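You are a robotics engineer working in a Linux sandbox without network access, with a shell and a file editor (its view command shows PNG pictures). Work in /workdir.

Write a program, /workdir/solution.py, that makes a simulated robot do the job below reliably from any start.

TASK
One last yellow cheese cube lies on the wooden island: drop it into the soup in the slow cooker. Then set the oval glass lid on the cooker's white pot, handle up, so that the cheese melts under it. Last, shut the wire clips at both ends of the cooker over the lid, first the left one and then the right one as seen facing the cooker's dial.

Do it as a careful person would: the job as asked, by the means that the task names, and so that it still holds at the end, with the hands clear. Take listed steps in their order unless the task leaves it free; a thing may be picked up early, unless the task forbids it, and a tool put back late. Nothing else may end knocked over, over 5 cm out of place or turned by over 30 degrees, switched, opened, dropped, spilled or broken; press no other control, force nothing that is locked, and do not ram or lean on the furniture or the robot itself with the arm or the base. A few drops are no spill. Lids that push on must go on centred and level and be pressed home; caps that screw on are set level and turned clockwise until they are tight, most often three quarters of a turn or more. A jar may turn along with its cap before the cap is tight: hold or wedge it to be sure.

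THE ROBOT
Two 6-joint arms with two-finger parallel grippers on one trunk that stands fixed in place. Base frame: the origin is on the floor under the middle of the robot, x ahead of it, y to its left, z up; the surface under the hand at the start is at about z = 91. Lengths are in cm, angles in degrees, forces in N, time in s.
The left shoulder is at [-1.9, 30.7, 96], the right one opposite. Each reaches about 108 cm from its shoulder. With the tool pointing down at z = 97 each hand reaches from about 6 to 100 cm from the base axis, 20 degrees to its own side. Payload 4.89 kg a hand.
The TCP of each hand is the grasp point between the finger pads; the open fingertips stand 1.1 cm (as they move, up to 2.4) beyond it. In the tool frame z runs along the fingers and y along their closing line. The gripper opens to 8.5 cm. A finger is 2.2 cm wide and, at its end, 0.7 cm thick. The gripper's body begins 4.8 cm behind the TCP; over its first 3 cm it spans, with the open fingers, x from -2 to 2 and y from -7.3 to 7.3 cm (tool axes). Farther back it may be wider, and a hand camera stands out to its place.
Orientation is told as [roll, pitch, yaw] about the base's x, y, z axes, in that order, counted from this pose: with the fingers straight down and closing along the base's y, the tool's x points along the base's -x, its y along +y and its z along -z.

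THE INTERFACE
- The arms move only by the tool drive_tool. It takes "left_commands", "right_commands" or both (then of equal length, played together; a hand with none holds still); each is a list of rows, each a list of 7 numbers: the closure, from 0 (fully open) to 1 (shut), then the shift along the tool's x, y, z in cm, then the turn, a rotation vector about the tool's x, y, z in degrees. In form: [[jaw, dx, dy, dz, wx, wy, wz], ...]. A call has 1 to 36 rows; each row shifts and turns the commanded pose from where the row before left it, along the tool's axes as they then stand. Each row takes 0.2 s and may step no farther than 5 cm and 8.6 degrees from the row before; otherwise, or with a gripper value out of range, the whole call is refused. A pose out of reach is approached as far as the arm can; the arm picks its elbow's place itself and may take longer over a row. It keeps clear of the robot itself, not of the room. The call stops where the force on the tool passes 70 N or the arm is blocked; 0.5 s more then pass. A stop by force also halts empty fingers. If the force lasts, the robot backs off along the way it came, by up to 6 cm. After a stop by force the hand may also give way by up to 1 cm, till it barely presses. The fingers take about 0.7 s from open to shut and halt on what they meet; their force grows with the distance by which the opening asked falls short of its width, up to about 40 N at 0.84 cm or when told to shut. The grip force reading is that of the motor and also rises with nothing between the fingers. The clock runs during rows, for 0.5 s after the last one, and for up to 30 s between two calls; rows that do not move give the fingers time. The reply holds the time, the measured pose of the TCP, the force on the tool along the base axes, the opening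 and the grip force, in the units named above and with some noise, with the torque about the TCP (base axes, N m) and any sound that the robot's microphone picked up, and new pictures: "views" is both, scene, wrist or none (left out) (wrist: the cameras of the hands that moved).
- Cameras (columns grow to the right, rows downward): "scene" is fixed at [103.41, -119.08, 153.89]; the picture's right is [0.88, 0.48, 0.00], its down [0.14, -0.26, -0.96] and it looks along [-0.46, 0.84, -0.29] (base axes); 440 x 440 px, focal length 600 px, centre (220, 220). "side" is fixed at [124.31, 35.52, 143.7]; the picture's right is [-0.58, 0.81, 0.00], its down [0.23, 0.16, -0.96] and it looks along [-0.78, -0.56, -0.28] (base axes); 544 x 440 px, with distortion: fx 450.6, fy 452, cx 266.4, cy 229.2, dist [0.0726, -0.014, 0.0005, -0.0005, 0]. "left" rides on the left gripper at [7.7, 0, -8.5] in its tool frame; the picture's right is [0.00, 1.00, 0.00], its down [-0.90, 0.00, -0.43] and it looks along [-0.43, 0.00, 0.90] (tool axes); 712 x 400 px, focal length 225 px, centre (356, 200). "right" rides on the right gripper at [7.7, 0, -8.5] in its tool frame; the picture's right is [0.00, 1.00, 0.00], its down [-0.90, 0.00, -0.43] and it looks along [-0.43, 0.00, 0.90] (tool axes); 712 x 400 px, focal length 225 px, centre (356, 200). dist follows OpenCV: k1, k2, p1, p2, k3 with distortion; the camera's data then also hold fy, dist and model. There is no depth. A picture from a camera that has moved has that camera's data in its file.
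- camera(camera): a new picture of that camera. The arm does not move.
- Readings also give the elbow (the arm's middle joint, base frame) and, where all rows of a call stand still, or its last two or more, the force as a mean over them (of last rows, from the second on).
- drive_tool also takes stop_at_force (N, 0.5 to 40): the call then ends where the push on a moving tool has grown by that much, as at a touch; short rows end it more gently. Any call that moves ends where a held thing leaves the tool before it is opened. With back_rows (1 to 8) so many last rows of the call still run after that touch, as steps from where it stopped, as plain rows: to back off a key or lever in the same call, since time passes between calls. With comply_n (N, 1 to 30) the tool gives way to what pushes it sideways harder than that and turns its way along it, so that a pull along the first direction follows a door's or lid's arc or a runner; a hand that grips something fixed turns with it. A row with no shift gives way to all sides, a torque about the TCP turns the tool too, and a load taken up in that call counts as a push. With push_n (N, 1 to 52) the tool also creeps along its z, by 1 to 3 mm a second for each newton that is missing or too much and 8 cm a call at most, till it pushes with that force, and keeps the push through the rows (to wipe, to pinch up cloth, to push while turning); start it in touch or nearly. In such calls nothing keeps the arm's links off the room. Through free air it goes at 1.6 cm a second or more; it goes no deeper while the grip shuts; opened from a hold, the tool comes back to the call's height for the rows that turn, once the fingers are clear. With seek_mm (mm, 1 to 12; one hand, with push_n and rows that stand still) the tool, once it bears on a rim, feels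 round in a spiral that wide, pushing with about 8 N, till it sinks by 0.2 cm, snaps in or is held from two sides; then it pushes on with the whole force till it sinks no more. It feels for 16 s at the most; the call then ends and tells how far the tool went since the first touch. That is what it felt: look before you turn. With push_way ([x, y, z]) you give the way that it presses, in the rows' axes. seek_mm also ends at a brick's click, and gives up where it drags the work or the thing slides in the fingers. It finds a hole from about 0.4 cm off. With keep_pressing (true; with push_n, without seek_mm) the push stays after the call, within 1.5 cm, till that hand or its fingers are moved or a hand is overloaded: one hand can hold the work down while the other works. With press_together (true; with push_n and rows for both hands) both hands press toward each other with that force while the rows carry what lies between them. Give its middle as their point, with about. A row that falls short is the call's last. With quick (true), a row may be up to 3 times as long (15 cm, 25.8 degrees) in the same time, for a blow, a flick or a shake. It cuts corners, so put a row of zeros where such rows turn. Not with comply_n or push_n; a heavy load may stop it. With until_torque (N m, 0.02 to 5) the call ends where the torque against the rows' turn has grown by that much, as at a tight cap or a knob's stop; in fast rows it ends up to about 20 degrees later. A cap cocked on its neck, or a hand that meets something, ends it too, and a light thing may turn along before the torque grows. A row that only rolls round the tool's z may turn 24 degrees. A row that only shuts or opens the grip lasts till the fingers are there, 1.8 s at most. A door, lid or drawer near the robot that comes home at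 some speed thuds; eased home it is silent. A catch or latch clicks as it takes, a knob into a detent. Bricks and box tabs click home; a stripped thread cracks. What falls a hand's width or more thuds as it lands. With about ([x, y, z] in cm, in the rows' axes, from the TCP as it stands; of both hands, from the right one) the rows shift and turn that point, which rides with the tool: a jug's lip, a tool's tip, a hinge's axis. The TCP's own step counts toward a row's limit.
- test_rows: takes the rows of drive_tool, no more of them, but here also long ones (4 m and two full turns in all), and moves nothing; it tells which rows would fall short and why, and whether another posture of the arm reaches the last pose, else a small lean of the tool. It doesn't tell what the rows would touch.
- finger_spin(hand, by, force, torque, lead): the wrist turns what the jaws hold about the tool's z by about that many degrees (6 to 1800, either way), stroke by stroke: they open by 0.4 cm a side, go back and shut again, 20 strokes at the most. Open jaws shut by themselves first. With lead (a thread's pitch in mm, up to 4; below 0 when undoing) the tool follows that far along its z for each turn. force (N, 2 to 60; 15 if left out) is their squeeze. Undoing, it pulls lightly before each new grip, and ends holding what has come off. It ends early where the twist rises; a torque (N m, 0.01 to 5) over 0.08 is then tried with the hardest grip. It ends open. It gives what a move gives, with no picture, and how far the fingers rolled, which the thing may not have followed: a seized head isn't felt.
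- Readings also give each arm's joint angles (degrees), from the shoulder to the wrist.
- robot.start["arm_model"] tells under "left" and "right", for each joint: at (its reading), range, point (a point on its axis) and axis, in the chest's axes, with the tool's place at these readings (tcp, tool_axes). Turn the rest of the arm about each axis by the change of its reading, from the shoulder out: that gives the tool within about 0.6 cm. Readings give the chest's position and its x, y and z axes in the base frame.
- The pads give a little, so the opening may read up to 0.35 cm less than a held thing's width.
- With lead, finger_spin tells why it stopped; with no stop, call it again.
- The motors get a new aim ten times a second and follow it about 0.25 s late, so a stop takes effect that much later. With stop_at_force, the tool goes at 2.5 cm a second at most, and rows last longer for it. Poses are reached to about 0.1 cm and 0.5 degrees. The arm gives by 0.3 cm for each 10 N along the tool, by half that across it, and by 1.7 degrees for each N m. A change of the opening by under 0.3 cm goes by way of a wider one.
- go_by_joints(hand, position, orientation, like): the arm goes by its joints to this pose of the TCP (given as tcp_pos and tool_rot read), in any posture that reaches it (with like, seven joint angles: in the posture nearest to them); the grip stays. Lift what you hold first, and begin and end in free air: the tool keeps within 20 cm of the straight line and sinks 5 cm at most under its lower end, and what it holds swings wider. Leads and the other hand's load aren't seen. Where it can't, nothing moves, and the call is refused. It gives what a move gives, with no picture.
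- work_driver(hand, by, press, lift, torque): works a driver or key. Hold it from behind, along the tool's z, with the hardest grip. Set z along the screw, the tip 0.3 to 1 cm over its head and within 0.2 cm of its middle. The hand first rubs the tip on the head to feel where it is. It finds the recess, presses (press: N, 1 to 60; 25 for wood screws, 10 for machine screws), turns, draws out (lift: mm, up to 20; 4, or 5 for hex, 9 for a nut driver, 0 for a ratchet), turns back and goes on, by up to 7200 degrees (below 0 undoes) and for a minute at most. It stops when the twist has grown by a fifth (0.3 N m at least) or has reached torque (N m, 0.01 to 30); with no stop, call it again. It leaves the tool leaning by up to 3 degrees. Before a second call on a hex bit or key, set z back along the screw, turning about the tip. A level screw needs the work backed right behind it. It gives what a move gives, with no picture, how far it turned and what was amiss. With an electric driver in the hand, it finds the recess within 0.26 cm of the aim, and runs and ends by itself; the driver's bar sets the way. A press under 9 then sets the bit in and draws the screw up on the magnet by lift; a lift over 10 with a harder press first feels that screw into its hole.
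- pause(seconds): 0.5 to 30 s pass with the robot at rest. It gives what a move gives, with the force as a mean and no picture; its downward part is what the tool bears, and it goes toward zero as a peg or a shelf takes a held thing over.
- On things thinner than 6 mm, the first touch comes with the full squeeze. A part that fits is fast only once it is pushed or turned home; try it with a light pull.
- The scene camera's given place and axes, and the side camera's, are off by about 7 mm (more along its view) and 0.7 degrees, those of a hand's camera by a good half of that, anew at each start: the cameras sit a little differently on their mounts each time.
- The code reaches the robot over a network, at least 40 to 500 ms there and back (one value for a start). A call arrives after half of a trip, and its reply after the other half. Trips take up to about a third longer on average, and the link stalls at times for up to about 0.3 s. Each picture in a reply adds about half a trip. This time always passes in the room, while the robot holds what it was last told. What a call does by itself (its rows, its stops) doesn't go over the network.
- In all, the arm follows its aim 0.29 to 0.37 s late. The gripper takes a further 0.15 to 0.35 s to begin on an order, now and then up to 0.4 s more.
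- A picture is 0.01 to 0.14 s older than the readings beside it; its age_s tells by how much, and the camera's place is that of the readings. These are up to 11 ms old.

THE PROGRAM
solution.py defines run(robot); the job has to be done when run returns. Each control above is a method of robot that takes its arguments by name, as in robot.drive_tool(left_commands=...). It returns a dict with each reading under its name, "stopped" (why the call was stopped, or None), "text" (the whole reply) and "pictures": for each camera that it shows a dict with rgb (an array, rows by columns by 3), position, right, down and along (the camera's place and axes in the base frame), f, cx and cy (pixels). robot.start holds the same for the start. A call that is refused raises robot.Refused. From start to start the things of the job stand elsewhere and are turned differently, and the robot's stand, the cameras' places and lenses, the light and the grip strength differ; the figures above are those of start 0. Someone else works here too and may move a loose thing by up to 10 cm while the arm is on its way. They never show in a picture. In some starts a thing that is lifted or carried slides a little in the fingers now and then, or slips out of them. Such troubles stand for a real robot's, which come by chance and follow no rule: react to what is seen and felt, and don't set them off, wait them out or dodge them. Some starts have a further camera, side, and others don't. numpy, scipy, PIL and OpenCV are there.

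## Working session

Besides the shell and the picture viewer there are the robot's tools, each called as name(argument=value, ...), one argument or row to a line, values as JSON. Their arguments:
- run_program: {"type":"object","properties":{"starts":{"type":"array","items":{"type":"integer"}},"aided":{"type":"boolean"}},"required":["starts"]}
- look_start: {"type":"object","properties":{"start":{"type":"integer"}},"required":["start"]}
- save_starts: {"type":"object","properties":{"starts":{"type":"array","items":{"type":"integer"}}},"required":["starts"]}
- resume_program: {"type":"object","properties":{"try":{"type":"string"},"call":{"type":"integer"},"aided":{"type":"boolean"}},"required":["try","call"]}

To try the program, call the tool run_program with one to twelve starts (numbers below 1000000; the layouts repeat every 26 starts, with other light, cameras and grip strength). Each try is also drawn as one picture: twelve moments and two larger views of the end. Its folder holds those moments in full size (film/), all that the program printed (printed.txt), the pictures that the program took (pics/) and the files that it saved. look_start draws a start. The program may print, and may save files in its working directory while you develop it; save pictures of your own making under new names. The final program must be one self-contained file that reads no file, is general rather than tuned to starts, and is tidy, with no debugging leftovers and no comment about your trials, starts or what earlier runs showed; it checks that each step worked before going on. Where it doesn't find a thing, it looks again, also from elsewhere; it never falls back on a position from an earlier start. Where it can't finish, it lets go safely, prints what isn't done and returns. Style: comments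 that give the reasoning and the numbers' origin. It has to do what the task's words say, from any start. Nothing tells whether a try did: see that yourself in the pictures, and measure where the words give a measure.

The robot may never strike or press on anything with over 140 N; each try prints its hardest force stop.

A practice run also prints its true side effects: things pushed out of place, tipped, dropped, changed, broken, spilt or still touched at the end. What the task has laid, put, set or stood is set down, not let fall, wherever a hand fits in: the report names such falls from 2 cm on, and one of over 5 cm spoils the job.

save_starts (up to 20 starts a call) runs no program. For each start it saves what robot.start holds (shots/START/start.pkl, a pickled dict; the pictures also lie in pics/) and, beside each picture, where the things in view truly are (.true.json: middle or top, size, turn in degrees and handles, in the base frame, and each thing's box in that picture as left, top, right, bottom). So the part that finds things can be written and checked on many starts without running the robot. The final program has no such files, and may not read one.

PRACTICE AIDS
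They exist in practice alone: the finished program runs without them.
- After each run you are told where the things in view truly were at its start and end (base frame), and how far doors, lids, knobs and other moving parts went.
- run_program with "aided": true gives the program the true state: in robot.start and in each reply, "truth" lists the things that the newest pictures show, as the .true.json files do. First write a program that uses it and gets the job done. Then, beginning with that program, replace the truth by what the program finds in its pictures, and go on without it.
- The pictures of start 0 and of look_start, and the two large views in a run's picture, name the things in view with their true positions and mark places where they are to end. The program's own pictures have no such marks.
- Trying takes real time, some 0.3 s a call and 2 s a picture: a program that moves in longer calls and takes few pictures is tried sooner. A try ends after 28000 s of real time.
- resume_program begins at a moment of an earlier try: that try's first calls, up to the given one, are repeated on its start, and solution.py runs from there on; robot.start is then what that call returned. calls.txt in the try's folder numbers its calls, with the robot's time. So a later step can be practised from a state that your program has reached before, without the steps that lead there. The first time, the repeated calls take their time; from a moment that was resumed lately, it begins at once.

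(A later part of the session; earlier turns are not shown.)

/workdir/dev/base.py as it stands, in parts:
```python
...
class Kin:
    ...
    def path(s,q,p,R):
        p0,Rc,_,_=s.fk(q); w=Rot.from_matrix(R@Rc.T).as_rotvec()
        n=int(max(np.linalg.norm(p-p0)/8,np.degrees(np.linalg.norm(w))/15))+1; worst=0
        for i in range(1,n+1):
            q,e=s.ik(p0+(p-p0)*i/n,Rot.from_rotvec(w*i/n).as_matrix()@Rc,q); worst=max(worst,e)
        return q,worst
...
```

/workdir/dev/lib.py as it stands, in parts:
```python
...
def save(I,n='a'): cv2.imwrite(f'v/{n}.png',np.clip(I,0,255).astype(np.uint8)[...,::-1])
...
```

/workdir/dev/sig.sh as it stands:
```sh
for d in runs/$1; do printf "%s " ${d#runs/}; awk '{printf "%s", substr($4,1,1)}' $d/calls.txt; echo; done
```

run_program(
  starts=[2012,2013,2014,2015,2016,2017,2018,2019,2020,2021,2022,2023],
)

```text
start 2012: the program ran to its end; ended at 231 s after 103 calls; force stops 0; side effects: none; picture: runs/027_start2012/film.png
truly, at the start (base frame, cm): cheese cube middle [43.9, -39.0, 91.8], turned -96.0 degrees; stoneware crock middle [85.0, -35.0, 105.5], turned -104.0 degrees; glass lid middle [47.0, -18.0, 94.8], turned -90.0 degrees; crock rim top [85.0, -35.0, 111.8], turned -104.0 degrees; left lid clip middle [89.8, -13.4, 111.1], turned to 16.0 degrees (shut 90.0, open 16.0); right lid clip middle [78.7, -56.2, 111.1], turned to 16.0 degrees (shut 90.0, open 16.0)
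truly, at the end (base frame, cm): cheese cube middle [90.7, -30.3, 100.1], turned 56.0 degrees; stoneware crock middle [85.0, -35.0, 105.5], turned -104.0 degrees; glass lid middle [85.1, -35.0, 115.5], turned -104.0 degrees; crock rim top [85.0, -35.0, 111.8], turned -104.0 degrees; left lid clip middle [89.0, -16.6, 113.8], turned to 90.0 degrees (shut 90.0, open 16.0); right lid clip middle [79.5, -53.1, 113.8], turned to 90.0 degrees (shut 90.0, open 16.0)
truly, parts that move: left lid clip turns from 90 (shut) to 16 (open) degrees: 16 at the start, 16 to 90 on the way, 90 at the end; right lid clip turns from 90 (shut) to 16 (open) degrees: 16 at the start, 16 to 90 on the way, 90 at the end; heat dial turns from 0 (shut) to 180 (open) degrees: 60 at the start, 60 to 60 on the way, 60 at the end
Done: cheese in the soup.
Done: lid on the pot.
Done: left clip shut.
Done: right clip shut.

start 2013: the program ran to its end; ended at 172 s after 80 calls; force stops 0; side effects: none; picture: runs/027_start2013/film.png
truly, at the start (base frame, cm): cheese cube middle [51.7, -54.1, 91.8], turned -113.0 degrees; stoneware crock middle [90.0, -30.0, 105.5], turned -104.0 degrees; glass lid middle [48.2, -11.5, 94.8], turned -83.0 degrees; crock rim top [90.0, -30.0, 111.8], turned -104.0 degrees; left lid clip middle [94.8, -8.4, 111.1], turned to 16.0 degrees (shut 90.0, open 16.0); right lid clip middle [83.7, -51.2, 111.1], turned to 16.0 degrees (shut 90.0, open 16.0)
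truly, at the end (base frame, cm): cheese cube middle [95.8, -26.3, 100.1], turned 66.0 degrees; stoneware crock middle [90.0, -30.0, 105.5], turned -104.0 degrees; glass lid middle [90.1, -30.1, 115.5], turned -104.0 degrees; crock rim top [90.0, -30.0, 111.8], turned -104.0 degrees; left lid clip middle [94.1, -11.6, 113.8], turned to 90.0 degrees (shut 90.0, open 16.0); right lid clip middle [84.5, -48.1, 113.8], turned to 90.0 degrees (shut 90.0, open 16.0)
truly, parts that move: left lid clip turns from 90 (shut) to 16 (open) degrees: 16 at the start, 16 to 90 on the way, 90 at the end; right lid clip turns from 90 (shut) to 16 (open) degrees: 16 at the start, 16 to 90 on the way, 90 at the end; heat dial turns from 0 (shut) to 180 (open) degrees: 60 at the start, 60 to 60 on the way, 60 at the end
Done: cheese in the soup.
Done: lid on the pot.
Done: left clip shut.
Done: right clip shut.

start 2014: the program ran to its end; ended at 218 s after 99 calls; force stops 0; side effects: none; picture: runs/027_start2014/film.png
truly, at the start (base frame, cm): cheese cube middle [48.7, -36.5, 91.8], turned -85.0 degrees; stoneware crock middle [80.0, -30.0, 105.5], turned -104.0 degrees; glass lid middle [39.4, -14.0, 94.8], turned 94.0 degrees; crock rim top [80.0, -30.0, 111.8], turned -104.0 degrees; left lid clip middle [84.8, -8.4, 111.1], turned to 16.0 degrees (shut 90.0, open 16.0); right lid clip middle [73.7, -51.2, 111.1], turned to 16.0 degrees (shut 90.0, open 16.0); potato chunk middle [70.3, -32.3, 109.3], turned -104.0 degrees; beef crumble middle [70.3, -30.7, 109.6], turned -104.0 degrees; beef crumble middle [72.8, -38.2, 109.9], turned -104.0 degrees; beef crumble middle [73.8, -39.8, 109.9], turned -104.0 degrees; potato chunk middle [72.7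, -32.8, 109.3], turned -104.0 degrees; beef crumble middle [72.2, -29.8, 109.8], turned -104.0 degrees; potato chunk middle [73.6, -35.8, 109.4], turned -104.0 degrees
truly, at the end (base frame, cm): cheese cube middle [86.2, -27.3, 100.1], turned 65.0 degrees; stoneware crock middle [80.0, -30.0, 105.5], turned -104.0 degrees; glass lid middle [80.1, -30.0, 115.5], turned -104.0 degrees; crock rim top [80.0, -30.0, 111.8], turned -104.0 degrees; left lid clip middle [84.0, -11.6, 113.8], turned to 90.0 degrees (shut 90.0, open 16.0); right lid clip middle [74.5, -48.1, 113.8], turned to 90.0 degrees (shut 90.0, open 16.0)
truly, parts that move: left lid clip turns from 90 (shut) to 16 (open) degrees: 16 at the start, 16 to 90 on the way, 90 at the end; right lid clip turns from 90 (shut) to 16 (open) degrees: 16 at the start, 16 to 90 on the way, 90 at the end; heat dial turns from 0 (shut) to 180 (open) degrees: 60 at the start, 60 to 60 on the way, 60 at the end
Done: cheese in the soup.
Done: lid on the pot.
Done: left clip shut.
Done: right clip shut.

start 2015: the program ran to its end; ended at 181 s after 88 calls; force stops 0; side effects: none; picture: runs/027_start2015/film.png
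truly, at the start (base frame, cm): cheese cube middle [45.9, -41.7, 91.8], turned -14.0 degrees; stoneware crock middle [90.0, -30.0, 105.5], turned -104.0 degrees; glass lid middle [47.9, -19.8, 94.8], turned 0.0 degrees; crock rim top [90.0, -30.0, 111.8], turned -104.0 degrees; left lid clip middle [94.8, -8.4, 111.1], turned to 16.0 degrees (shut 90.0, open 16.0); right lid clip middle [83.7, -51.2, 111.1], turned to 16.0 degrees (shut 90.0, open 16.0)
truly, at the end (base frame, cm): cheese cube middle [95.6, -26.2, 100.1], turned 66.0 degrees; stoneware crock middle [90.0, -30.0, 105.5], turned -104.0 degrees; glass lid middle [90.0, -30.1, 115.5], turned -104.0 degrees; crock rim top [90.0, -30.0, 111.8], turned -104.0 degrees; left lid clip middle [94.0, -11.6, 113.8], turned to 90.0 degrees (shut 90.0, open 16.0); right lid clip middle [84.5, -48.1, 113.8], turned to 90.0 degrees (shut 90.0, open 16.0)
truly, parts that move: left lid clip turns from 90 (shut) to 16 (open) degrees: 16 at the start, 16 to 90 on the way, 90 at the end; right lid clip turns from 90 (shut) to 16 (open) degrees: 16 at the start, 16 to 90 on the way, 90 at the end; heat dial turns from 0 (shut) to 180 (open) degrees: 60 at the start, 60 to 60 on the way, 60 at the end
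Done: cheese in the soup.
Done: lid on the pot.
Done: left clip shut.
Done: right clip shut.

start 2016: the program ran to its end; ended at 160 s after 80 calls; force stops 0; side effects: none; picture: runs/027_start2016/film.png
truly, at the start (base frame, cm): cheese cube middle [28.3, -19.7, 91.8], turned -105.0 degrees; stoneware crock middle [70.0, -10.0, 105.5], turned -104.0 degrees; glass lid middle [32.1, 2.8, 94.8], turned 94.0 degrees; crock rim top [70.0, -10.0, 111.8], turned -104.0 degrees; left lid clip middle [74.8, 11.6, 111.1], turned to 16.0 degrees (shut 90.0, open 16.0); right lid clip middle [63.7, -31.2, 111.1], turned to 16.0 degrees (shut 90.0, open 16.0); beef crumble middle [61.7, -17.4, 109.6], turned -104.0 degrees; potato chunk middle [60.3, -12.3, 109.3], turned -104.0 degrees; beef crumble middle [60.3, -10.7, 109.6], turned -104.0 degrees; beef crumble middle [62.8, -18.2, 109.9], turned -104.0 degrees; beef crumble middle [63.8, -19.8, 109.9], turned -104.0 degrees; melting cheese piece middle [60.3, -7.2, 109.3], turned -104.0 degrees; potato chunk middle [62.7, -12.8, 109.3], turned -104.0 degrees; beef crumble middle [62.2, -9.8, 109.8], turned -104.0 degrees; potato chunk middle [63.6, -15.8, 109.4], turned -104.0 degrees; potato chunk middle [61.1, -10.9, 107.2], turned -104.0 degrees
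truly, at the end (base frame, cm): cheese cube middle [76.1, -7.6, 100.1], turned 65.0 degrees; stoneware crock middle [70.0, -10.0, 105.5], turned -104.0 degrees; glass lid middle [70.1, -10.1, 115.5], turned -104.0 degrees; crock rim top [70.0, -10.0, 111.8], turned -104.0 degrees; left lid clip middle [74.1, 8.4, 113.8], turned to 90.0 degrees (shut 90.0, open 16.0); right lid clip middle [64.5, -28.1, 113.8], turned to 90.0 degrees (shut 90.0, open 16.0)
truly, parts that move: left lid clip turns from 90 (shut) to 16 (open) degrees: 16 at the start, 16 to 90 on the way, 90 at the end; right lid clip turns from 90 (shut) to 16 (open) degrees: 16 at the start, 16 to 90 on the way, 90 at the end; heat dial turns from 0 (shut) to 180 (open) degrees: 60 at the start, 60 to 60 on the way, 60 at the end
Done: cheese in the soup.
Done: lid on the pot.
Done: left clip shut.
Done: right clip shut.

start 2017: the program ran to its end; ended at 159 s after 80 calls; force stops 0; side effects: none; picture: runs/027_start2017/film.png
truly, at the start (base frame, cm): cheese cube middle [51.8, -7.8, 91.8], turned 80.0 degrees; stoneware crock middle [80.0, 0.0, 105.5], turned -104.0 degrees; glass lid middle [41.1, 16.4, 94.8], turned 74.0 degrees; crock rim top [80.0, 0.0, 111.8], turned -104.0 degrees; left lid clip middle [84.8, 21.6, 111.1], turned to 16.0 degrees (shut 90.0, open 16.0); right lid clip middle [73.7, -21.2, 111.1], turned to 16.0 degrees (shut 90.0, open 16.0); carrot piece middle [70.5, -6.8, 109.6], turned -104.0 degrees; beef crumble middle [71.7, -7.4, 109.6], turned -104.0 degrees; potato chunk middle [70.3, -2.3, 109.3], turned -104.0 degrees; beef crumble middle [72.8, -8.2, 109.9], turned -104.0 degrees
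truly, at the end (base frame, cm): cheese cube middle [85.8, 2.6, 100.1], turned 60.0 degrees; stoneware crock middle [80.0, 0.0, 105.5], turned -104.0 degrees; glass lid middle [80.0, 0.1, 115.5], turned -104.0 degrees; crock rim top [80.0, 0.0, 111.8], turned -104.0 degrees; left lid clip middle [84.1, 18.4, 113.8], turned to 90.0 degrees (shut 90.0, open 16.0); right lid clip middle [74.5, -18.1, 113.8], turned to 90.0 degrees (shut 90.0, open 16.0)
truly, parts that move: left lid clip turns from 90 (shut) to 16 (open) degrees: 16 at the start, 16 to 90 on the way, 90 at the end; right lid clip turns from 90 (shut) to 16 (open) degrees: 16 at the start, 16 to 90 on the way, 90 at the end; heat dial turns from 0 (shut) to 180 (open) degrees: 60 at the start, 60 to 60 on the way, 60 at the end
Done: cheese in the soup.
Done: lid on the pot.
Done: left clip shut.
Done: right clip shut.

start 2018: the program ran to its end; ended at 170 s after 83 calls; force stops 0; side effects: none; picture: runs/027_start2018/film.png
truly, at the start (base frame, cm): cheese cube middle [41.5, -30.6, 91.8], turned -161.0 degrees; stoneware crock middle [70.0, -10.0, 105.5], turned -104.0 degrees; glass lid middle [31.0, 0.1, 94.8], turned 93.0 degrees; crock rim top [70.0, -10.0, 111.8], turned -104.0 degrees; left lid clip middle [74.8, 11.6, 111.1], turned to 16.0 degrees (shut 90.0, open 16.0); right lid clip middle [63.7, -31.2, 111.1], turned to 16.0 degrees (shut 90.0, open 16.0); melting cheese piece middle [60.3, -7.2, 109.3], turned -104.0 degrees; beef crumble middle [61.4, -5.5, 109.4], turned -104.0 degrees; potato chunk middle [63.3, -5.1, 109.7], turned -104.0 degrees; potato chunk middle [65.1, -1.5, 109.5], turned -104.0 degrees; beef crumble middle [60.3,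 -10.7, 109.6], turned -104.0 degrees; beef crumble middle [62.2, -9.8, 109.8], turned -104.0 degrees; potato chunk middle [60.3, -12.3, 109.3], turned -104.0 degrees; beef crumble middle [63.7, -7.7, 109.6], turned -104.0 degrees; melting cheese piece middle [63.2, -9.0, 109.5], turned -104.0 degrees; carrot piece middle [65.9, -3.8, 109.6], turned -104.0 degrees
truly, at the end (base frame, cm): cheese cube middle [75.7, -7.4, 100.1], turned 58.0 degrees; stoneware crock middle [70.0, -10.0, 105.5], turned -104.0 degrees; glass lid middle [70.1, -10.0, 115.5], turned -104.0 degrees; crock rim top [70.0, -10.0, 111.8], turned -104.0 degrees; left lid clip middle [74.1, 8.4, 113.8], turned to 90.0 degrees (shut 90.0, open 16.0); right lid clip middle [64.5, -28.1, 113.8], turned to 90.0 degrees (shut 90.0, open 16.0)
truly, parts that move: left lid clip turns from 90 (shut) to 16 (open) degrees: 16 at the start, 16 to 90 on the way, 90 at the end; right lid clip turns from 90 (shut) to 16 (open) degrees: 16 at the start, 16 to 90 on the way, 90 at the end; heat dial turns from 0 (shut) to 180 (open) degrees: 60 at the start, 60 to 60 on the way, 60 at the end
Done: cheese in the soup.
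Done: lid on the pot.
Done: left clip shut.
Done: right clip shut.

start 2019: the program ran to its end; ended at 196 s after 104 calls; force stops 0; side effects: none; picture: runs/027_start2019/film.png
truly, at the start (base frame, cm): cheese cube middle [38.3, -24.0, 91.8], turned 41.0 degrees; stoneware crock middle [80.0, -10.0, 105.5], turned -104.0 degrees; glass lid middle [35.7, 5.4, 94.8], turned -90.0 degrees; crock rim top [80.0, -10.0, 111.8], turned -104.0 degrees; left lid clip middle [84.8, 11.6, 111.1], turned to 16.0 degrees (shut 90.0, open 16.0); right lid clip middle [73.7, -31.2, 111.1], turned to 16.0 degrees (shut 90.0, open 16.0); melting cheese piece middle [70.3, -7.2, 109.3], turned -104.0 degrees; beef crumble middle [71.4, -5.5, 109.4], turned -104.0 degrees; celery piece middle [71.4, -7.1, 109.4], turned -104.0 degrees; potato chunk middle [73.3, -5.2, 109.7], turned -104.0 degrees; beef crumble middle [70.3, -10.7, 109.6], turned -104.0 degrees
truly, at the end (base frame, cm): cheese cube middle [86.0, -7.1, 100.1], turned 61.0 degrees; stoneware crock middle [80.0, -10.0, 105.5], turned -104.0 degrees; glass lid middle [80.0, -9.9, 115.5], turned -104.0 degrees; crock rim top [80.0, -10.0, 111.8], turned -104.0 degrees; left lid clip middle [84.1, 8.4, 113.8], turned to 90.0 degrees (shut 90.0, open 16.0); right lid clip middle [74.5, -28.1, 113.8], turned to 90.0 degrees (shut 90.0, open 16.0)
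truly, parts that move: left lid clip turns from 90 (shut) to 16 (open) degrees: 16 at the start, 16 to 90 on the way, 90 at the end; right lid clip turns from 90 (shut) to 16 (open) degrees: 16 at the start, 16 to 90 on the way, 90 at the end; heat dial turns from 0 (shut) to 180 (open) degrees: 60 at the start, 60 to 60 on the way, 60 at the end
Done: cheese in the soup.
Done: lid on the pot.
Done: left clip shut.
Done: right clip shut.

start 2020: the program ran to its end; ended at 186 s after 81 calls; force stops 0; side effects: none; picture: runs/027_start2020/film.png
truly, at the start (base frame, cm): cheese cube middle [43.8, -10.7, 91.8], turned -7.0 degrees; stoneware crock middle [70.0, -10.0, 105.5], turned -104.0 degrees; glass lid middle [27.6, -0.6, 94.8], turned -93.0 degrees; crock rim top [70.0, -10.0, 111.8], turned -104.0 degrees; left lid clip middle [74.8, 11.6, 111.1], turned to 16.0 degrees (shut 90.0, open 16.0); right lid clip middle [63.7, -31.2, 111.1], turned to 16.0 degrees (shut 90.0, open 16.0); melting cheese piece middle [60.3, -7.2, 109.3], turned -104.0 degrees; beef crumble middle [61.4, -5.5, 109.4], turned -104.0 degrees; celery piece middle [61.4, -7.1, 109.4], turned -104.0 degrees; potato chunk middle [63.3, -5.2, 109.7], turned -104.0 degrees; carrot piece middle [60.5, -16.8, 109.6], turned -104.0 degrees; beef crumble middle [60.3, -15.6, 109.3], turned -104.0 degrees; potato chunk middle [65.1, -1.5, 109.5], turned -104.0 degrees; beef crumble middle [60.3, -10.7, 109.6], turned -104.0 degrees; potato chunk middle [60.3, -12.3, 109.3], turned -104.0 degrees; beef crumble middle [62.2, -9.8, 109.8], turned -104.0 degrees
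truly, at the end (base frame, cm): cheese cube middle [75.8, -7.0, 100.1], turned 64.0 degrees; stoneware crock middle [70.0, -10.0, 105.5], turned -104.0 degrees; glass lid middle [70.0, -10.1, 115.5], turned -105.0 degrees; crock rim top [70.0, -10.0, 111.8], turned -104.0 degrees; left lid clip middle [74.1, 8.4, 113.8], turned to 90.0 degrees (shut 90.0, open 16.0); right lid clip middle [64.5, -28.1, 113.8], turned to 90.0 degrees (shut 90.0, open 16.0)
truly, parts that move: left lid clip turns from 90 (shut) to 16 (open) degrees: 16 at the start, 16 to 90 on the way, 90 at the end; right lid clip turns from 90 (shut) to 16 (open) degrees: 16 at the start, 16 to 90 on the way, 90 at the end; heat dial turns from 0 (shut) to 180 (open) degrees: 60 at the start, 60 to 60 on the way, 60 at the end
Done: cheese in the soup.
Done: lid on the pot.
Done: left clip shut.
Done: right clip shut.

start 2021: the program ran to its end; ended at 181 s after 78 calls; force stops 0; side effects: none; picture: runs/027_start2021/film.png
truly, at the start (base frame, cm): cheese cube middle [44.6, -18.2, 91.8], turned -152.0 degrees; stoneware crock middle [70.0, -10.0, 105.5], turned -104.0 degrees; glass lid middle [28.4, 7.6, 94.8], turned 97.0 degrees; crock rim top [70.0, -10.0, 111.8], turned -104.0 degrees; left lid clip middle [74.8, 11.6, 111.1], turned to 16.0 degrees (shut 90.0, open 16.0); right lid clip middle [63.7, -31.2, 111.1], turned to 16.0 degrees (shut 90.0, open 16.0); melting cheese piece middle [60.3, -7.2, 109.3], turned -104.0 degrees; beef crumble middle [61.4, -5.5, 109.4], turned -104.0 degrees; celery piece middle [61.4, -7.1, 109.4], turned -104.0 degrees; potato chunk middle [63.3, -5.2, 109.7], turned -104.0 degrees; potato chunk middle [65.1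, -1.5, 109.5], turned -104.0 degrees; beef crumble middle [60.3, -10.7, 109.6], turned -104.0 degrees; beef crumble middle [60.3, -15.6, 109.3], turned -104.0 degrees; beef crumble middle [62.2, -9.8, 109.8], turned -104.0 degrees; beef crumble middle [63.7, -7.7, 109.6], turned -104.0 degrees; potato chunk middle [60.3, -12.3, 109.3], turned -104.0 degrees
truly, at the end (base frame, cm): cheese cube middle [75.9, -7.5, 100.1], turned 57.0 degrees; stoneware crock middle [70.0, -10.0, 105.5], turned -104.0 degrees; glass lid middle [70.1, -9.9, 115.5], turned -104.0 degrees; crock rim top [70.0, -10.0, 111.8], turned -104.0 degrees; left lid clip middle [74.1, 8.4, 113.8], turned to 90.0 degrees (shut 90.0, open 16.0); right lid clip middle [64.5, -28.1, 113.8], turned to 90.0 degrees (shut 90.0, open 16.0)
truly, parts that move: left lid clip turns from 90 (shut) to 16 (open) degrees: 16 at the start, 16 to 90 on the way, 90 at the end; right lid clip turns from 90 (shut) to 16 (open) degrees: 16 at the start, 16 to 90 on the way, 90 at the end; heat dial turns from 0 (shut) to 180 (open) degrees: 60 at the start, 60 to 60 on the way, 60 at the end
Done: cheese in the soup.
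Done: lid on the pot.
Done: left clip shut.
Done: right clip shut.

start 2022: the program ran to its end; ended at 169 s after 81 calls; force stops 0; side effects: none; picture: runs/027_start2022/film.png
truly, at the start (base frame, cm): cheese cube middle [47.0, -34.7, 91.8], turned -101.0 degrees; stoneware crock middle [70.0, -10.0, 105.5], turned -104.0 degrees; glass lid middle [29.5, 1.0, 94.8], turned 93.0 degrees; crock rim top [70.0, -10.0, 111.8], turned -104.0 degrees; left lid clip middle [74.8, 11.6, 111.1], turned to 16.0 degrees (shut 90.0, open 16.0); right lid clip middle [63.7, -31.2, 111.1], turned to 16.0 degrees (shut 90.0, open 16.0); melting cheese piece middle [60.3, -7.2, 109.3], turned -104.0 degrees; beef crumble middle [61.4, -5.5, 109.4], turned -104.0 degrees; celery piece middle [61.4, -7.1, 109.4], turned -104.0 degrees; potato chunk middle [63.3, -5.2, 109.7], turned -104.0 degrees; potato chunk middle [65.1, -1.5, 109.5], turned -104.0 degrees; beef crumble middle [60.3, -10.7, 109.6], turned -104.0 degrees; beef crumble middle [62.2, -9.8, 109.8], turned -104.0 degrees; potato chunk middle [60.3, -12.3, 109.3], turned -104.0 degrees; beef crumble middle [61.7, -17.4, 109.6], turned -104.0 degrees; beef crumble middle [63.7, -7.7, 109.6], turned -104.0 degrees
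truly, at the end (base frame, cm): cheese cube middle [75.7, -7.4, 100.1], turned 65.0 degrees; stoneware crock middle [70.0, -10.0, 105.5], turned -104.0 degrees; glass lid middle [70.0, -10.1, 115.5], turned -105.0 degrees; crock rim top [70.0, -10.0, 111.8], turned -104.0 degrees; left lid clip middle [74.1, 8.4, 113.8], turned to 90.0 degrees (shut 90.0, open 16.0); right lid clip middle [64.5, -28.1, 113.8], turned to 90.0 degrees (shut 90.0, open 16.0)
truly, parts that move: left lid clip turns from 90 (shut) to 16 (open) degrees: 16 at the start, 16 to 90 on the way, 90 at the end; right lid clip turns from 90 (shut) to 16 (open) degrees: 16 at the start, 16 to 90 on the way, 90 at the end; heat dial turns from 0 (shut) to 180 (open) degrees: 60 at the start, 60 to 60 on the way, 60 at the end
Done: cheese in the soup.
Done: lid on the pot.
Done: left clip shut.
Done: right clip shut.

start 2023: the program ran to its end; ended at 200 s after 81 calls; force stops 0; side effects: none; picture: runs/027_start2023/film.png
truly, at the start (base frame, cm): cheese cube middle [43.5, -24.3, 91.8], turned -152.0 degrees; stoneware crock middle [75.0, -10.0, 105.5], turned -104.0 degrees; glass lid middle [32.1, 2.5, 94.8], turned 92.0 degrees; crock rim top [75.0, -10.0, 111.8], turned -104.0 degrees; left lid clip middle [79.8, 11.6, 111.1], turned to 16.0 degrees (shut 90.0, open 16.0); right lid clip middle [68.7, -31.2, 111.1], turned to 16.0 degrees (shut 90.0, open 16.0); beef crumble middle [65.3, -15.6, 109.3], turned -104.0 degrees; beef crumble middle [66.7, -17.4, 109.6], turned -104.0 degrees; beef crumble middle [67.8, -18.1, 109.9], turned -104.0 degrees; beef crumble middle [68.8, -19.8, 109.9], turned -104.0 degrees; potato chunk middle [65.3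, -12.3, 109.3], turned -104.0 degrees; beef crumble middle [65.3, -10.7, 109.6], turned -104.0 degrees; potato chunk middle [68.6, -15.8, 109.4], turned -104.0 degrees; melting cheese piece middle [65.3, -7.2, 109.3], turned -104.0 degrees; potato chunk middle [67.7, -12.8, 109.3], turned -104.0 degrees; potato chunk middle [70.9, -20.4, 109.5], turned -104.0 degrees
truly, at the end (base frame, cm): cheese cube middle [80.7, -7.3, 100.1], turned 58.0 degrees; stoneware crock middle [75.0, -10.0, 105.5], turned -104.0 degrees; glass lid middle [74.9, -10.0, 115.5], turned -104.0 degrees; crock rim top [75.0, -10.0, 111.8], turned -104.0 degrees; left lid clip middle [79.1, 8.4, 113.8], turned to 90.0 degrees (shut 90.0, open 16.0); right lid clip middle [69.5, -28.1, 113.8], turned to 90.0 degrees (shut 90.0, open 16.0)
truly, parts that move: left lid clip turns from 90 (shut) to 16 (open) degrees: 16 at the start, 16 to 90 on the way, 90 at the end; right lid clip turns from 90 (shut) to 16 (open) degrees: 16 at the start, 16 to 90 on the way, 90 at the end; heat dial turns from 0 (shut) to 180 (open) degrees: 60 at the start, 60 to 60 on the way, 60 at the end
Done: cheese in the soup.
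Done: lid on the pot.
Done: left clip shut.
Done: right clip shut.
```

```bash
cd /workdir && sh dev/sig.sh '027*'
```

```text
027_start2012 dcdcdcdcdddcdcdcdddddpdpcddddpddcdcdcdpdpdcccdpccdddddddcdcdddcdcdcddddddddddddcdcddcdddddddddcdddddddd
027_start2013 dcdcdcdcdddcdcdcdddpdpcddddpddcdcdcdddpdpdcccdpccdddddddcdcddcdddddddddcdddddddd
027_start2014 dcdcdcdcdddcdcdcdddpdpcddddpddcdcdcddddpdpdcccdpccdddddcdcdddcdcdcdddddddddcdcddcdddddddddcdddddddd
027_start2015 dcdcdcdcdddcdcdcdddddpdpcddddpddcdcdcddcdcdcddddpdpdcccdpccdddddcdcddcdddddddddcdddddddd
027_start2016 dcdcdcdcdddcdcdcddddpdpcddddpddcdcdcddpdpdcccdpccdddddddcdcddcdddddddddcdddddddd
027_start2017 dcdcdcdcdddcdcdcdddpdpcddddpddcdcdcddddpdpdcccdpccddddddcdcddcdddddddddcdddddddd
027_start2018 dcdcdcdcdddcdcdcdddddpdpcddddpddcdcdcddddpdpdcccdpccdddddddcdcddcdddddddddcdddddddd
027_start2019 dcdcdcdcdddcdcdcdddddpdpcddddpddcdcdcdddpdpdcccdpccddddddcdcdddcdcdcddddddddddddcdcddcdddddddddcdddddddd
027_start2020 dcdcdcdcdddcdcdcddddpdpcddddpddcdcdcdddpdpdcccdpccdddddddcdcddcdddddddddcdddddddd
027_start2021 dcdcdcdcdddcdcdcdddddpdpcddddpddcdcdcdpdpdcccdpccdddddcdcddcdddddddddcdddddddd
027_start2022 dcdcdcdcdddcdcdcdddddpdpcddddpddcdcdcddpdpdcccdpccdddddddcdcddcdddddddddcdddddddd
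027_start2023 dcdcdcdcdddcdcdcdddddpdpcddddpddcdcdcddddpdpdcccdpccdddddcdcddcdddddddddcdddddddd
```

run_program(
  starts=[2024,2025],
)

```text
start 2024: the program ran to its end; ended at 207 s after 83 calls; force stops 0; side effects: none; picture: runs/028_start2024/film.png
truly, at the start (base frame, cm): cheese cube middle [76.2, -28.9, 91.8], turned -76.0 degrees; stoneware crock middle [90.0, 0.0, 105.5], turned -104.0 degrees; glass lid middle [49.7, 17.6, 94.8], turned -7.0 degrees; crock rim top [90.0, 0.0, 111.8], turned -104.0 degrees; left lid clip middle [94.8, 21.6, 111.1], turned to 16.0 degrees (shut 90.0, open 16.0); right lid clip middle [83.7, -21.2, 111.1], turned to 16.0 degrees (shut 90.0, open 16.0)
truly, at the end (base frame, cm): cheese cube middle [91.7, 0.5, 100.1], turned 67.0 degrees; stoneware crock middle [90.0, 0.0, 105.5], turned -104.0 degrees; glass lid middle [90.0, 0.0, 115.5], turned -104.0 degrees; crock rim top [90.0, 0.0, 111.8], turned -104.0 degrees; left lid clip middle [94.0, 18.4, 113.8], turned to 90.0 degrees (shut 90.0, open 16.0); right lid clip middle [84.5, -18.1, 113.8], turned to 90.0 degrees (shut 90.0, open 16.0)
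truly, parts that move: left lid clip turns from 90 (shut) to 16 (open) degrees: 16 at the start, 16 to 90 on the way, 90 at the end; right lid clip turns from 90 (shut) to 16 (open) degrees: 16 at the start, 16 to 90 on the way, 90 at the end; heat dial turns from 0 (shut) to 180 (open) degrees: 60 at the start, 60 to 60 on the way, 60 at the end
Done: cheese in the soup.
Done: lid on the pot.
Done: left clip shut.
Done: right clip shut.

start 2025: the program ran to its end; ended at 194 s after 76 calls; force stops 0; side effects: none; picture: runs/028_start2025/film.png
truly, at the start (base frame, cm): cheese cube middle [57.4, -26.0, 91.8], turned -179.0 degrees; stoneware crock middle [90.0, -20.0, 105.5], turned -104.0 degrees; glass lid middle [51.6, -1.2, 94.8], turned -93.0 degrees; crock rim top [90.0, -20.0, 111.8], turned -104.0 degrees; left lid clip middle [94.8, 1.6, 111.1], turned to 16.0 degrees (shut 90.0, open 16.0); right lid clip middle [83.7, -41.2, 111.1], turned to 16.0 degrees (shut 90.0, open 16.0)
truly, at the end (base frame, cm): cheese cube middle [95.3, -17.4, 100.1], turned 59.0 degrees; stoneware crock middle [90.0, -20.0, 105.5], turned -104.0 degrees; glass lid middle [90.0, -20.0, 115.5], turned -105.0 degrees; crock rim top [90.0, -20.0, 111.8], turned -104.0 degrees; left lid clip middle [94.0, -1.6, 113.8], turned to 90.0 degrees (shut 90.0, open 16.0); right lid clip middle [84.5, -38.1, 113.8], turned to 90.0 degrees (shut 90.0, open 16.0)
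truly, parts that move: left lid clip turns from 90 (shut) to 16 (open) degrees: 16 at the start, 16 to 90 on the way, 90 at the end; right lid clip turns from 90 (shut) to 16 (open) degrees: 16 at the start, 16 to 90 on the way, 90 at the end; heat dial turns from 0 (shut) to 180 (open) degrees: 60 at the start, 60 to 60 on the way, 60 at the end
Done: cheese in the soup.
Done: lid on the pot.
Done: left clip shut.
Done: right clip shut.
```

```bash
cd /workdir && sh dev/sig.sh '028*'; python3 - <<'E'
import glob,os
from PIL import Image, ImageDraw
rows=[]
for d,idx in (('026_start2005',(0,1,2,3)),('027_start2015',(0,1,2,3))):
    fs=[f for f in sorted(glob.glob(f'runs/{d}/pics/*.png')) if not os.path.basename(f).startswith('000')]
    print(d,[os.path.basename(f)[:-4] for f in fs])
    rows.append(fs[8:12])
W,H=356*1,200
im=Image.new('RGB',(4*400,2*225))
for r,fs in enumerate(rows):
    for c,f in enumerate(fs):
        t=Image.open(f).convert('RGB').resize((400,225)); ImageDraw.Draw(t).text((4,4),f[9:18]+' '+os.path.basename(f),fill=(255,255,0)); im.paste(t,(c*400,r*225))
im.save('/tmp/moved.png')
E
```

```text
028_start2024 dcdcdcdcdddcdcdcddddpdpcddddpdddcdcdcddddpdpdcccdpccdddddddcdcddcdddddddddcdddddddd
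028_start2025 dcdcdcdcdddcdcdcdddpdpcddddpddcdcdcdpdpdcccdpccdddddcdcddcdddddddddcdddddddd
026_start2005 ['002_left', '004_right', '007_left', '009_right', '015_right', '017_right', '020_right', '027_right', '038_right', '040_right', '043_right', '046_right', '049_right', '051_right', '061_left', '062_left', '063_right', '066_left', '067_right', '075_left', '078_right', '081_left', '095_right']
027_start2015 ['002_left', '004_right', '007_left', '009_right', '015_right', '018_right', '020_right', '031_right', '041_right', '044_right', '047_right', '050_right', '053_right', '055_right', '067_left', '068_left', '069_right', '072_left', '073_right', '080_left', '083_right', '087_left', '100_right']
```

View /tmp/moved.png

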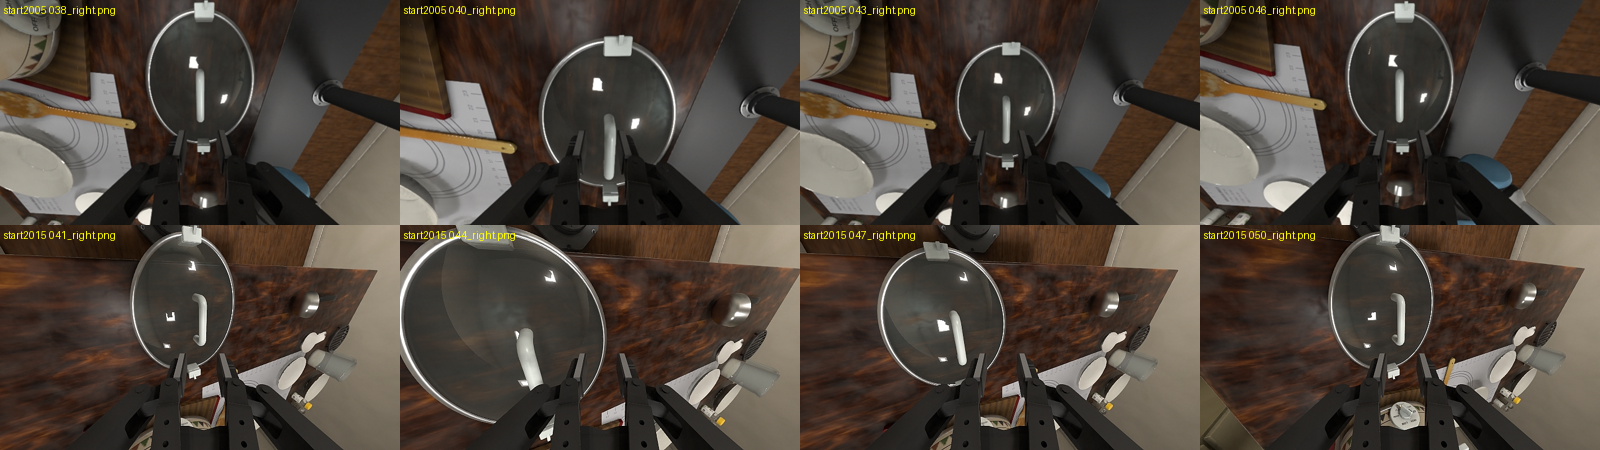

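View /workdir/runs/026_start2010/film.png

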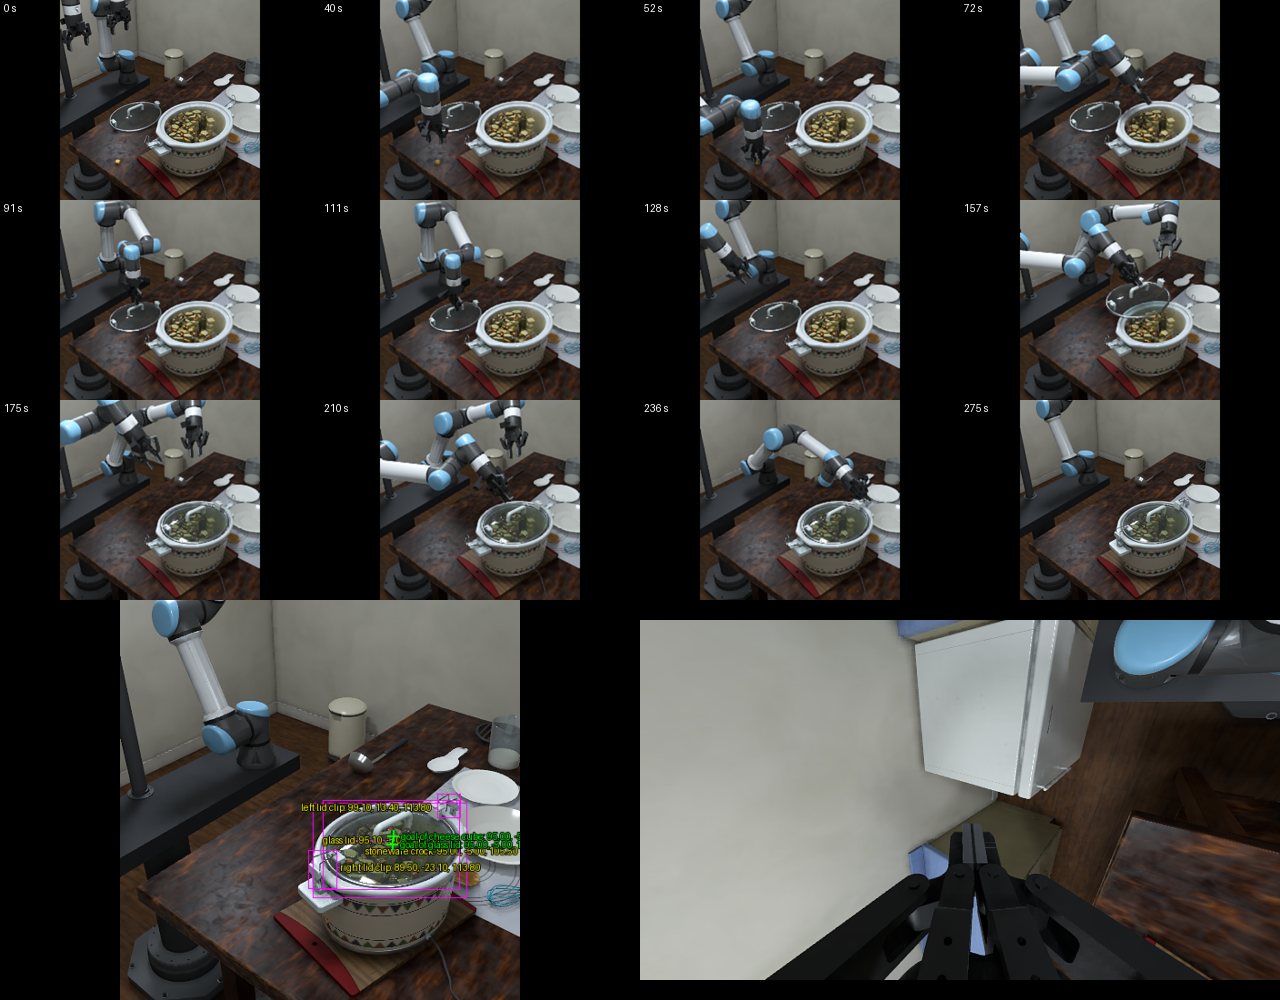

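```bash
cd /workdir && for f in runs/0{18,19,20}_*/trace.txt; do if grep -q "left the tool\|thud" $f; then echo $f; grep "left the tool\|thud" $f | cut -c1-220; fi; done
```

```text
grep: runs/018_*/trace.txt: No such file or directory
```

```bash
cd /workdir && ls runs | tr '\n' ' '; echo; for f in runs/0*/trace.txt; do if grep -q "left the tool\|thud\|holds False" $f; then n=$(grep -c "holds False" $f); [ $n -gt 1 ] && { echo $f; grep "left the tool\|thud\|holds False" $f | cut -c1-200; }; fi; done
```

```text
003_start0 004_start0 005_start0 006_start1 007_start1 008_start1 009_start1 010_start3 011_start10 011_start11 011_start22 011_start24 011_start6 011_start8 012_start13 012_start2 012_start24 012_start33 012_start41 012_start6 013_start22 013_start52 013_start6 013_start8 014_start52 015_start52 016_start52 017_start52 018_start10 018_start22 018_start3 018_start6 019_start105 019_start106 019_start108 019_start109 019_start111 019_start113 019_start115 019_start116 019_start117 019_start118 019_start119 020_start104 020_start112 020_start120 020_start121 020_start122 020_start123 020_start124 020_start125 020_start127 020_start128 020_start129 022_start432109 022_start543210 022_start654321 022_start777777 022_start812345 022_start900001 023_start109876 023_start210987 023_start321098 023_start87654 023_start9876 023_start98765 024_start109876 024_start210987 024_start321098 024_start9876 024_start98765 025_start109876 025_start210987 025_start9876 026_start2000 026_start2001 026_start2002 026_start2003 026_start2004 026_start2005 026_start2006 026_start2007 026_start2008 026_start2009 026_start2010 026_start2011 027_start2012 027_start2013 027_start2014 027_start2015 027_start2016 027_start2017 027_start2018 027_start2019 027_start2020 027_start2021 027_start2022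 027_start2023 028_start2024 028_start2025 
runs/020_start112/trace.txt
 72.2 holds False 0.01 Fz -0.1
148.2 holds False 0.0 Fz 0.0
runs/020_start121/trace.txt
 62.7 holds False 0.02 Fz 0.2
 84.2 holds False 0.01 Fz 0.1
runs/022_start543210/trace.txt
 60.8 holds False 0.01 Fz -0.3
 82.4 right STOP stopped in row 9 (right hand): the held thing left the tool; the comma {} short [-30.73   6.41  -7.12] []
 83.6 holds False 0.0 Fz 0.4
runs/022_start900001/trace.txt
 62.3 holds False 1.11 Fz 0.4
 84.1 right STOP stopped in row 9 (right hand): the held thing left the tool; the comma {} short [-30.38  15.77  -6.43] []
 85.3 holds False 0.02 Fz 0.7
runs/023_start321098/trace.txt
 68.7 holds False 1.12 Fz -0.9
131.1 holds False 0.0 Fz 0.4
runs/023_start87654/trace.txt
 72.5 holds False 1.13 Fz -0.2
134.2 holds False 0.0 Fz 0.0
runs/023_start98765/trace.txt
 62.7 holds False 0.0 Fz -0.6
 83.6 right STOP stopped in row 8 (right hand): the held thing left the tool; the comma {} short [-32.4   16.33  -8.77] []
 84.8 holds False 0.0 Fz -0.7
125.1 right STOP stopped in row 8 (right hand): the held thing left the tool; the comma {} short [-27.08  16.79  -9.65] []
126.2 holds False 0.0 Fz 0.0
runs/024_start321098/trace.txt
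 70.6 holds False 1.1 Fz -0.9
159.0 holds False 0.02 Fz 0.4
```

run_program(
  starts=[112,121,543210,98765],
)

```text
start 112: the program ran to its end; ended at 229 s after 105 calls; force stops 0; side effects: none; picture: runs/029_start112/film.png
truly, at the start (base frame, cm): cheese cube middle [70.8, -29.0, 91.8], turned -151.0 degrees; stoneware crock middle [95.0, -5.0, 105.5], turned -104.0 degrees; glass lid middle [53.1, 1.6, 94.8], turned 76.0 degrees; crock rim top [95.0, -5.0, 111.8], turned -104.0 degrees; left lid clip middle [99.8, 16.6, 111.1], turned to 16.0 degrees (shut 90.0, open 16.0); right lid clip middle [88.7, -26.2, 111.1], turned to 16.0 degrees (shut 90.0, open 16.0)
truly, at the end (base frame, cm): cheese cube middle [96.8, -5.9, 100.1], turned 55.0 degrees; stoneware crock middle [95.0, -5.0, 105.5], turned -104.0 degrees; glass lid middle [94.9, -4.9, 115.5], turned -103.0 degrees; crock rim top [95.0, -5.0, 111.8], turned -104.0 degrees; left lid clip middle [99.1, 13.4, 113.8], turned to 90.0 degrees (shut 90.0, open 16.0); right lid clip middle [89.5, -23.1, 113.8], turned to 90.0 degrees (shut 90.0, open 16.0)
truly, parts that move: left lid clip turns from 90 (shut) to 16 (open) degrees: 16 at the start, 16 to 90 on the way, 90 at the end; right lid clip turns from 90 (shut) to 16 (open) degrees: 16 at the start, 16 to 90 on the way, 90 at the end; heat dial turns from 0 (shut) to 180 (open) degrees: 60 at the start, 60 to 60 on the way, 60 at the end
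Done: cheese in the soup.
Done: lid on the pot.
Done: left clip shut.
Done: right clip shut.

start 121: the program ran to its end; ended at 168 s after 82 calls; force stops 0; side effects: none; picture: runs/029_start121/film.png
truly, at the start (base frame, cm): cheese cube middle [38.3, -24.0, 91.8], turned 41.0 degrees; stoneware crock middle [80.0, -10.0, 105.5], turned -104.0 degrees; glass lid middle [35.7, 5.4, 94.8], turned -90.0 degrees; crock rim top [80.0, -10.0, 111.8], turned -104.0 degrees; left lid clip middle [84.8, 11.6, 111.1], turned to 16.0 degrees (shut 90.0, open 16.0); right lid clip middle [73.7, -31.2, 111.1], turned to 16.0 degrees (shut 90.0, open 16.0); beef crumble middle [70.3, -10.7, 109.6], turned -104.0 degrees; potato chunk middle [73.3, -5.1, 109.7], turned -104.0 degrees; beef crumble middle [72.2, -9.8, 109.8], turned -104.0 degrees; potato chunk middle [75.1, -1.5, 109.5], turned -104.0 degrees; beef crumble middle [73.7, -7.7, 109.6], turned -104.0 degrees
truly, at the end (base frame, cm): cheese cube middle [86.5, -7.4, 100.1], turned 55.0 degrees; stoneware crock middle [80.0, -10.0, 105.5], turned -104.0 degrees; glass lid middle [80.0, -10.1, 115.5], turned -105.0 degrees; crock rim top [80.0, -10.0, 111.8], turned -104.0 degrees; left lid clip middle [84.0, 8.4, 113.8], turned to 90.0 degrees (shut 90.0, open 16.0); right lid clip middle [74.5, -28.1, 113.8], turned to 90.0 degrees (shut 90.0, open 16.0)
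truly, parts that move: left lid clip turns from 90 (shut) to 16 (open) degrees: 16 at the start, 16 to 90 on the way, 90 at the end; right lid clip turns from 90 (shut) to 16 (open) degrees: 16 at the start, 16 to 90 on the way, 90 at the end; heat dial turns from 0 (shut) to 180 (open) degrees: 60 at the start, 60 to 60 on the way, 60 at the end
Done: cheese in the soup.
Done: lid on the pot.
Done: left clip shut.
Done: right clip shut.

start 543210: the program ran to its end; ended at 168 s after 82 calls; force stops 0; side effects: none; picture: runs/029_start543210/film.png
truly, at the start (base frame, cm): cheese cube middle [43.8, -10.7, 91.8], turned -7.0 degrees; stoneware crock middle [70.0, -10.0, 105.5], turned -104.0 degrees; glass lid middle [27.6, -0.6, 94.8], turned -93.0 degrees; crock rim top [70.0, -10.0, 111.8], turned -104.0 degrees; left lid clip middle [74.8, 11.6, 111.1], turned to 16.0 degrees (shut 90.0, open 16.0); right lid clip middle [63.7, -31.2, 111.1], turned to 16.0 degrees (shut 90.0, open 16.0); beef crumble middle [61.4, -5.5, 109.4], turned -104.0 degrees; potato chunk middle [63.3, -5.2, 109.7], turned -104.0 degrees; potato chunk middle [65.1, -1.5, 109.5], turned -104.0 degrees; beef crumble middle [60.3, -10.7, 109.6], turned -104.0 degrees; beef crumble middle [62.2, -9.8, 109.8], turned -104.0 degrees; beef crumble middle [63.7, -7.7, 109.6], turned -104.0 degrees; potato chunk middle [60.3, -12.3, 109.3], turned -104.0 degrees; melting cheese piece middle [63.2, -9.0, 109.5], turned -104.0 degrees; carrot piece middle [65.9, -3.9, 109.6], turned -104.0 degrees; potato chunk middle [65.8, -6.0, 109.7], turned -104.0 degrees
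truly, at the end (base frame, cm): cheese cube middle [75.9, -7.0, 100.1], turned 65.0 degrees; stoneware crock middle [70.0, -10.0, 105.5], turned -104.0 degrees; glass lid middle [70.0, -10.0, 115.5], turned -104.0 degrees; crock rim top [70.0, -10.0, 111.8], turned -104.0 degrees; left lid clip middle [74.1, 8.4, 113.8], turned to 90.0 degrees (shut 90.0, open 16.0); right lid clip middle [64.5, -28.1, 113.8], turned to 90.0 degrees (shut 90.0, open 16.0)
truly, parts that move: left lid clip turns from 90 (shut) to 16 (open) degrees: 16 at the start, 16 to 90 on the way, 90 at the end; right lid clip turns from 90 (shut) to 16 (open) degrees: 16 at the start, 16 to 90 on the way, 90 at the end; heat dial turns from 0 (shut) to 180 (open) degrees: 60 at the start, 60 to 60 on the way, 60 at the end
Done: cheese in the soup.
Done: lid on the pot.
Done: left clip shut.
Done: right clip shut.

start 98765: the program ran to its end; ended at 221 s after 114 calls; force stops 0; side effects: none; picture: runs/029_start98765/film.png
truly, at the start (base frame, cm): cheese cube middle [38.3, -24.0, 91.8], turned 41.0 degrees; stoneware crock middle [80.0, -10.0, 105.5], turned -104.0 degrees; glass lid middle [35.7, 5.4, 94.8], turned -90.0 degrees; crock rim top [80.0, -10.0, 111.8], turned -104.0 degrees; left lid clip middle [84.8, 11.6, 111.1], turned to 16.0 degrees (shut 90.0, open 16.0); right lid clip middle [73.7, -31.2, 111.1], turned to 16.0 degrees (shut 90.0, open 16.0); potato chunk middle [70.3, -12.3, 109.3], turned -104.0 degrees; beef crumble middle [70.3, -10.7, 109.6], turned -104.0 degrees; beef crumble middle [71.7, -17.4, 109.6], turned -104.0 degrees; potato chunk middle [73.3, -5.2, 109.7], turned -104.0 degrees; beef crumble middle [72.8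, -18.2, 109.9], turned -104.0 degrees; potato chunk middle [75.1, -1.5, 109.5], turned -104.0 degrees
truly, at the end (base frame, cm): cheese cube middle [86.3, -7.3, 100.1], turned 62.0 degrees; stoneware crock middle [80.0, -10.0, 105.5], turned -104.0 degrees; glass lid middle [80.0, -10.1, 115.5], turned -104.0 degrees; crock rim top [80.0, -10.0, 111.8], turned -104.0 degrees; left lid clip middle [84.1, 8.4, 113.8], turned to 90.0 degrees (shut 90.0, open 16.0); right lid clip middle [74.5, -28.1, 113.8], turned to 90.0 degrees (shut 90.0, open 16.0)
truly, parts that move: left lid clip turns from 90 (shut) to 16 (open) degrees: 16 at the start, 16 to 90 on the way, 90 at the end; right lid clip turns from 90 (shut) to 16 (open) degrees: 16 at the start, 16 to 90 on the way, 90 at the end; heat dial turns from 0 (shut) to 180 (open) degrees: 60 at the start, 60 to 60 on the way, 60 at the end
Done: cheese in the soup.
Done: lid on the pot.
Done: left clip shut.
Done: right clip shut.
```

```bash
cd /workdir && sh dev/sig.sh '029*'; python3 - <<'E'
import glob,os
from PIL import Image, ImageDraw
fs=[f for f in sorted(glob.glob('runs/029_start98765/pics/*.png')) if not os.path.basename(f).startswith('000')]
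print([os.path.basename(f)[:-4] for f in fs])
fs=fs[8:20]
im=Image.new('RGB',(4*400,3*225))
for i,f in enumerate(fs):
    t=Image.open(f).convert('RGB').resize((400,225)); ImageDraw.Draw(t).text((4,4),os.path.basename(f),fill=(255,255,0)); im.paste(t,(i%4*400,i//4*225))
im.save('/tmp/slip.png')
E
```

```text
029_start112 dcdcdcdcdddcdcdcdddddpdpcddddpdddcdcdcddddpdpdddddddcdcdddcdcdcddpdpdcccdpccdddddcdcddcdddddddddcdddddddd
029_start121 dcdcdcdcdddcdcdcdddddpdpcddddpddcdcdcddddpdpdcccdpccddddddcdcddcdddddddddcdddddddd
029_start543210 dcdcdcdcdddcdcdcdddddpdpcddddpddcdcdcddddpdpdcccdpccddddddcdcddcdddddddddcdddddddd
029_start98765 dcdcdcdcdddcdcdcdddddpdpcddddpddcdcdcdcdddcdcdcddddpdpdcccdpccdddddcdcdddcdcdcddddddddddddcdcddcdddddddddcdddddddd
['002_left', '004_right', '007_left', '009_right', '015_right', '017_right', '020_right', '031_right', '042_right', '044_right', '047_right', '049_left', '054_right', '057_right', '059_right', '071_left', '072_left', '073_right', '076_left', '077_right', '084_left', '087_right', '092_right', '094_right', '097_right', '112_left', '114_right', '117_left', '130_right']
```

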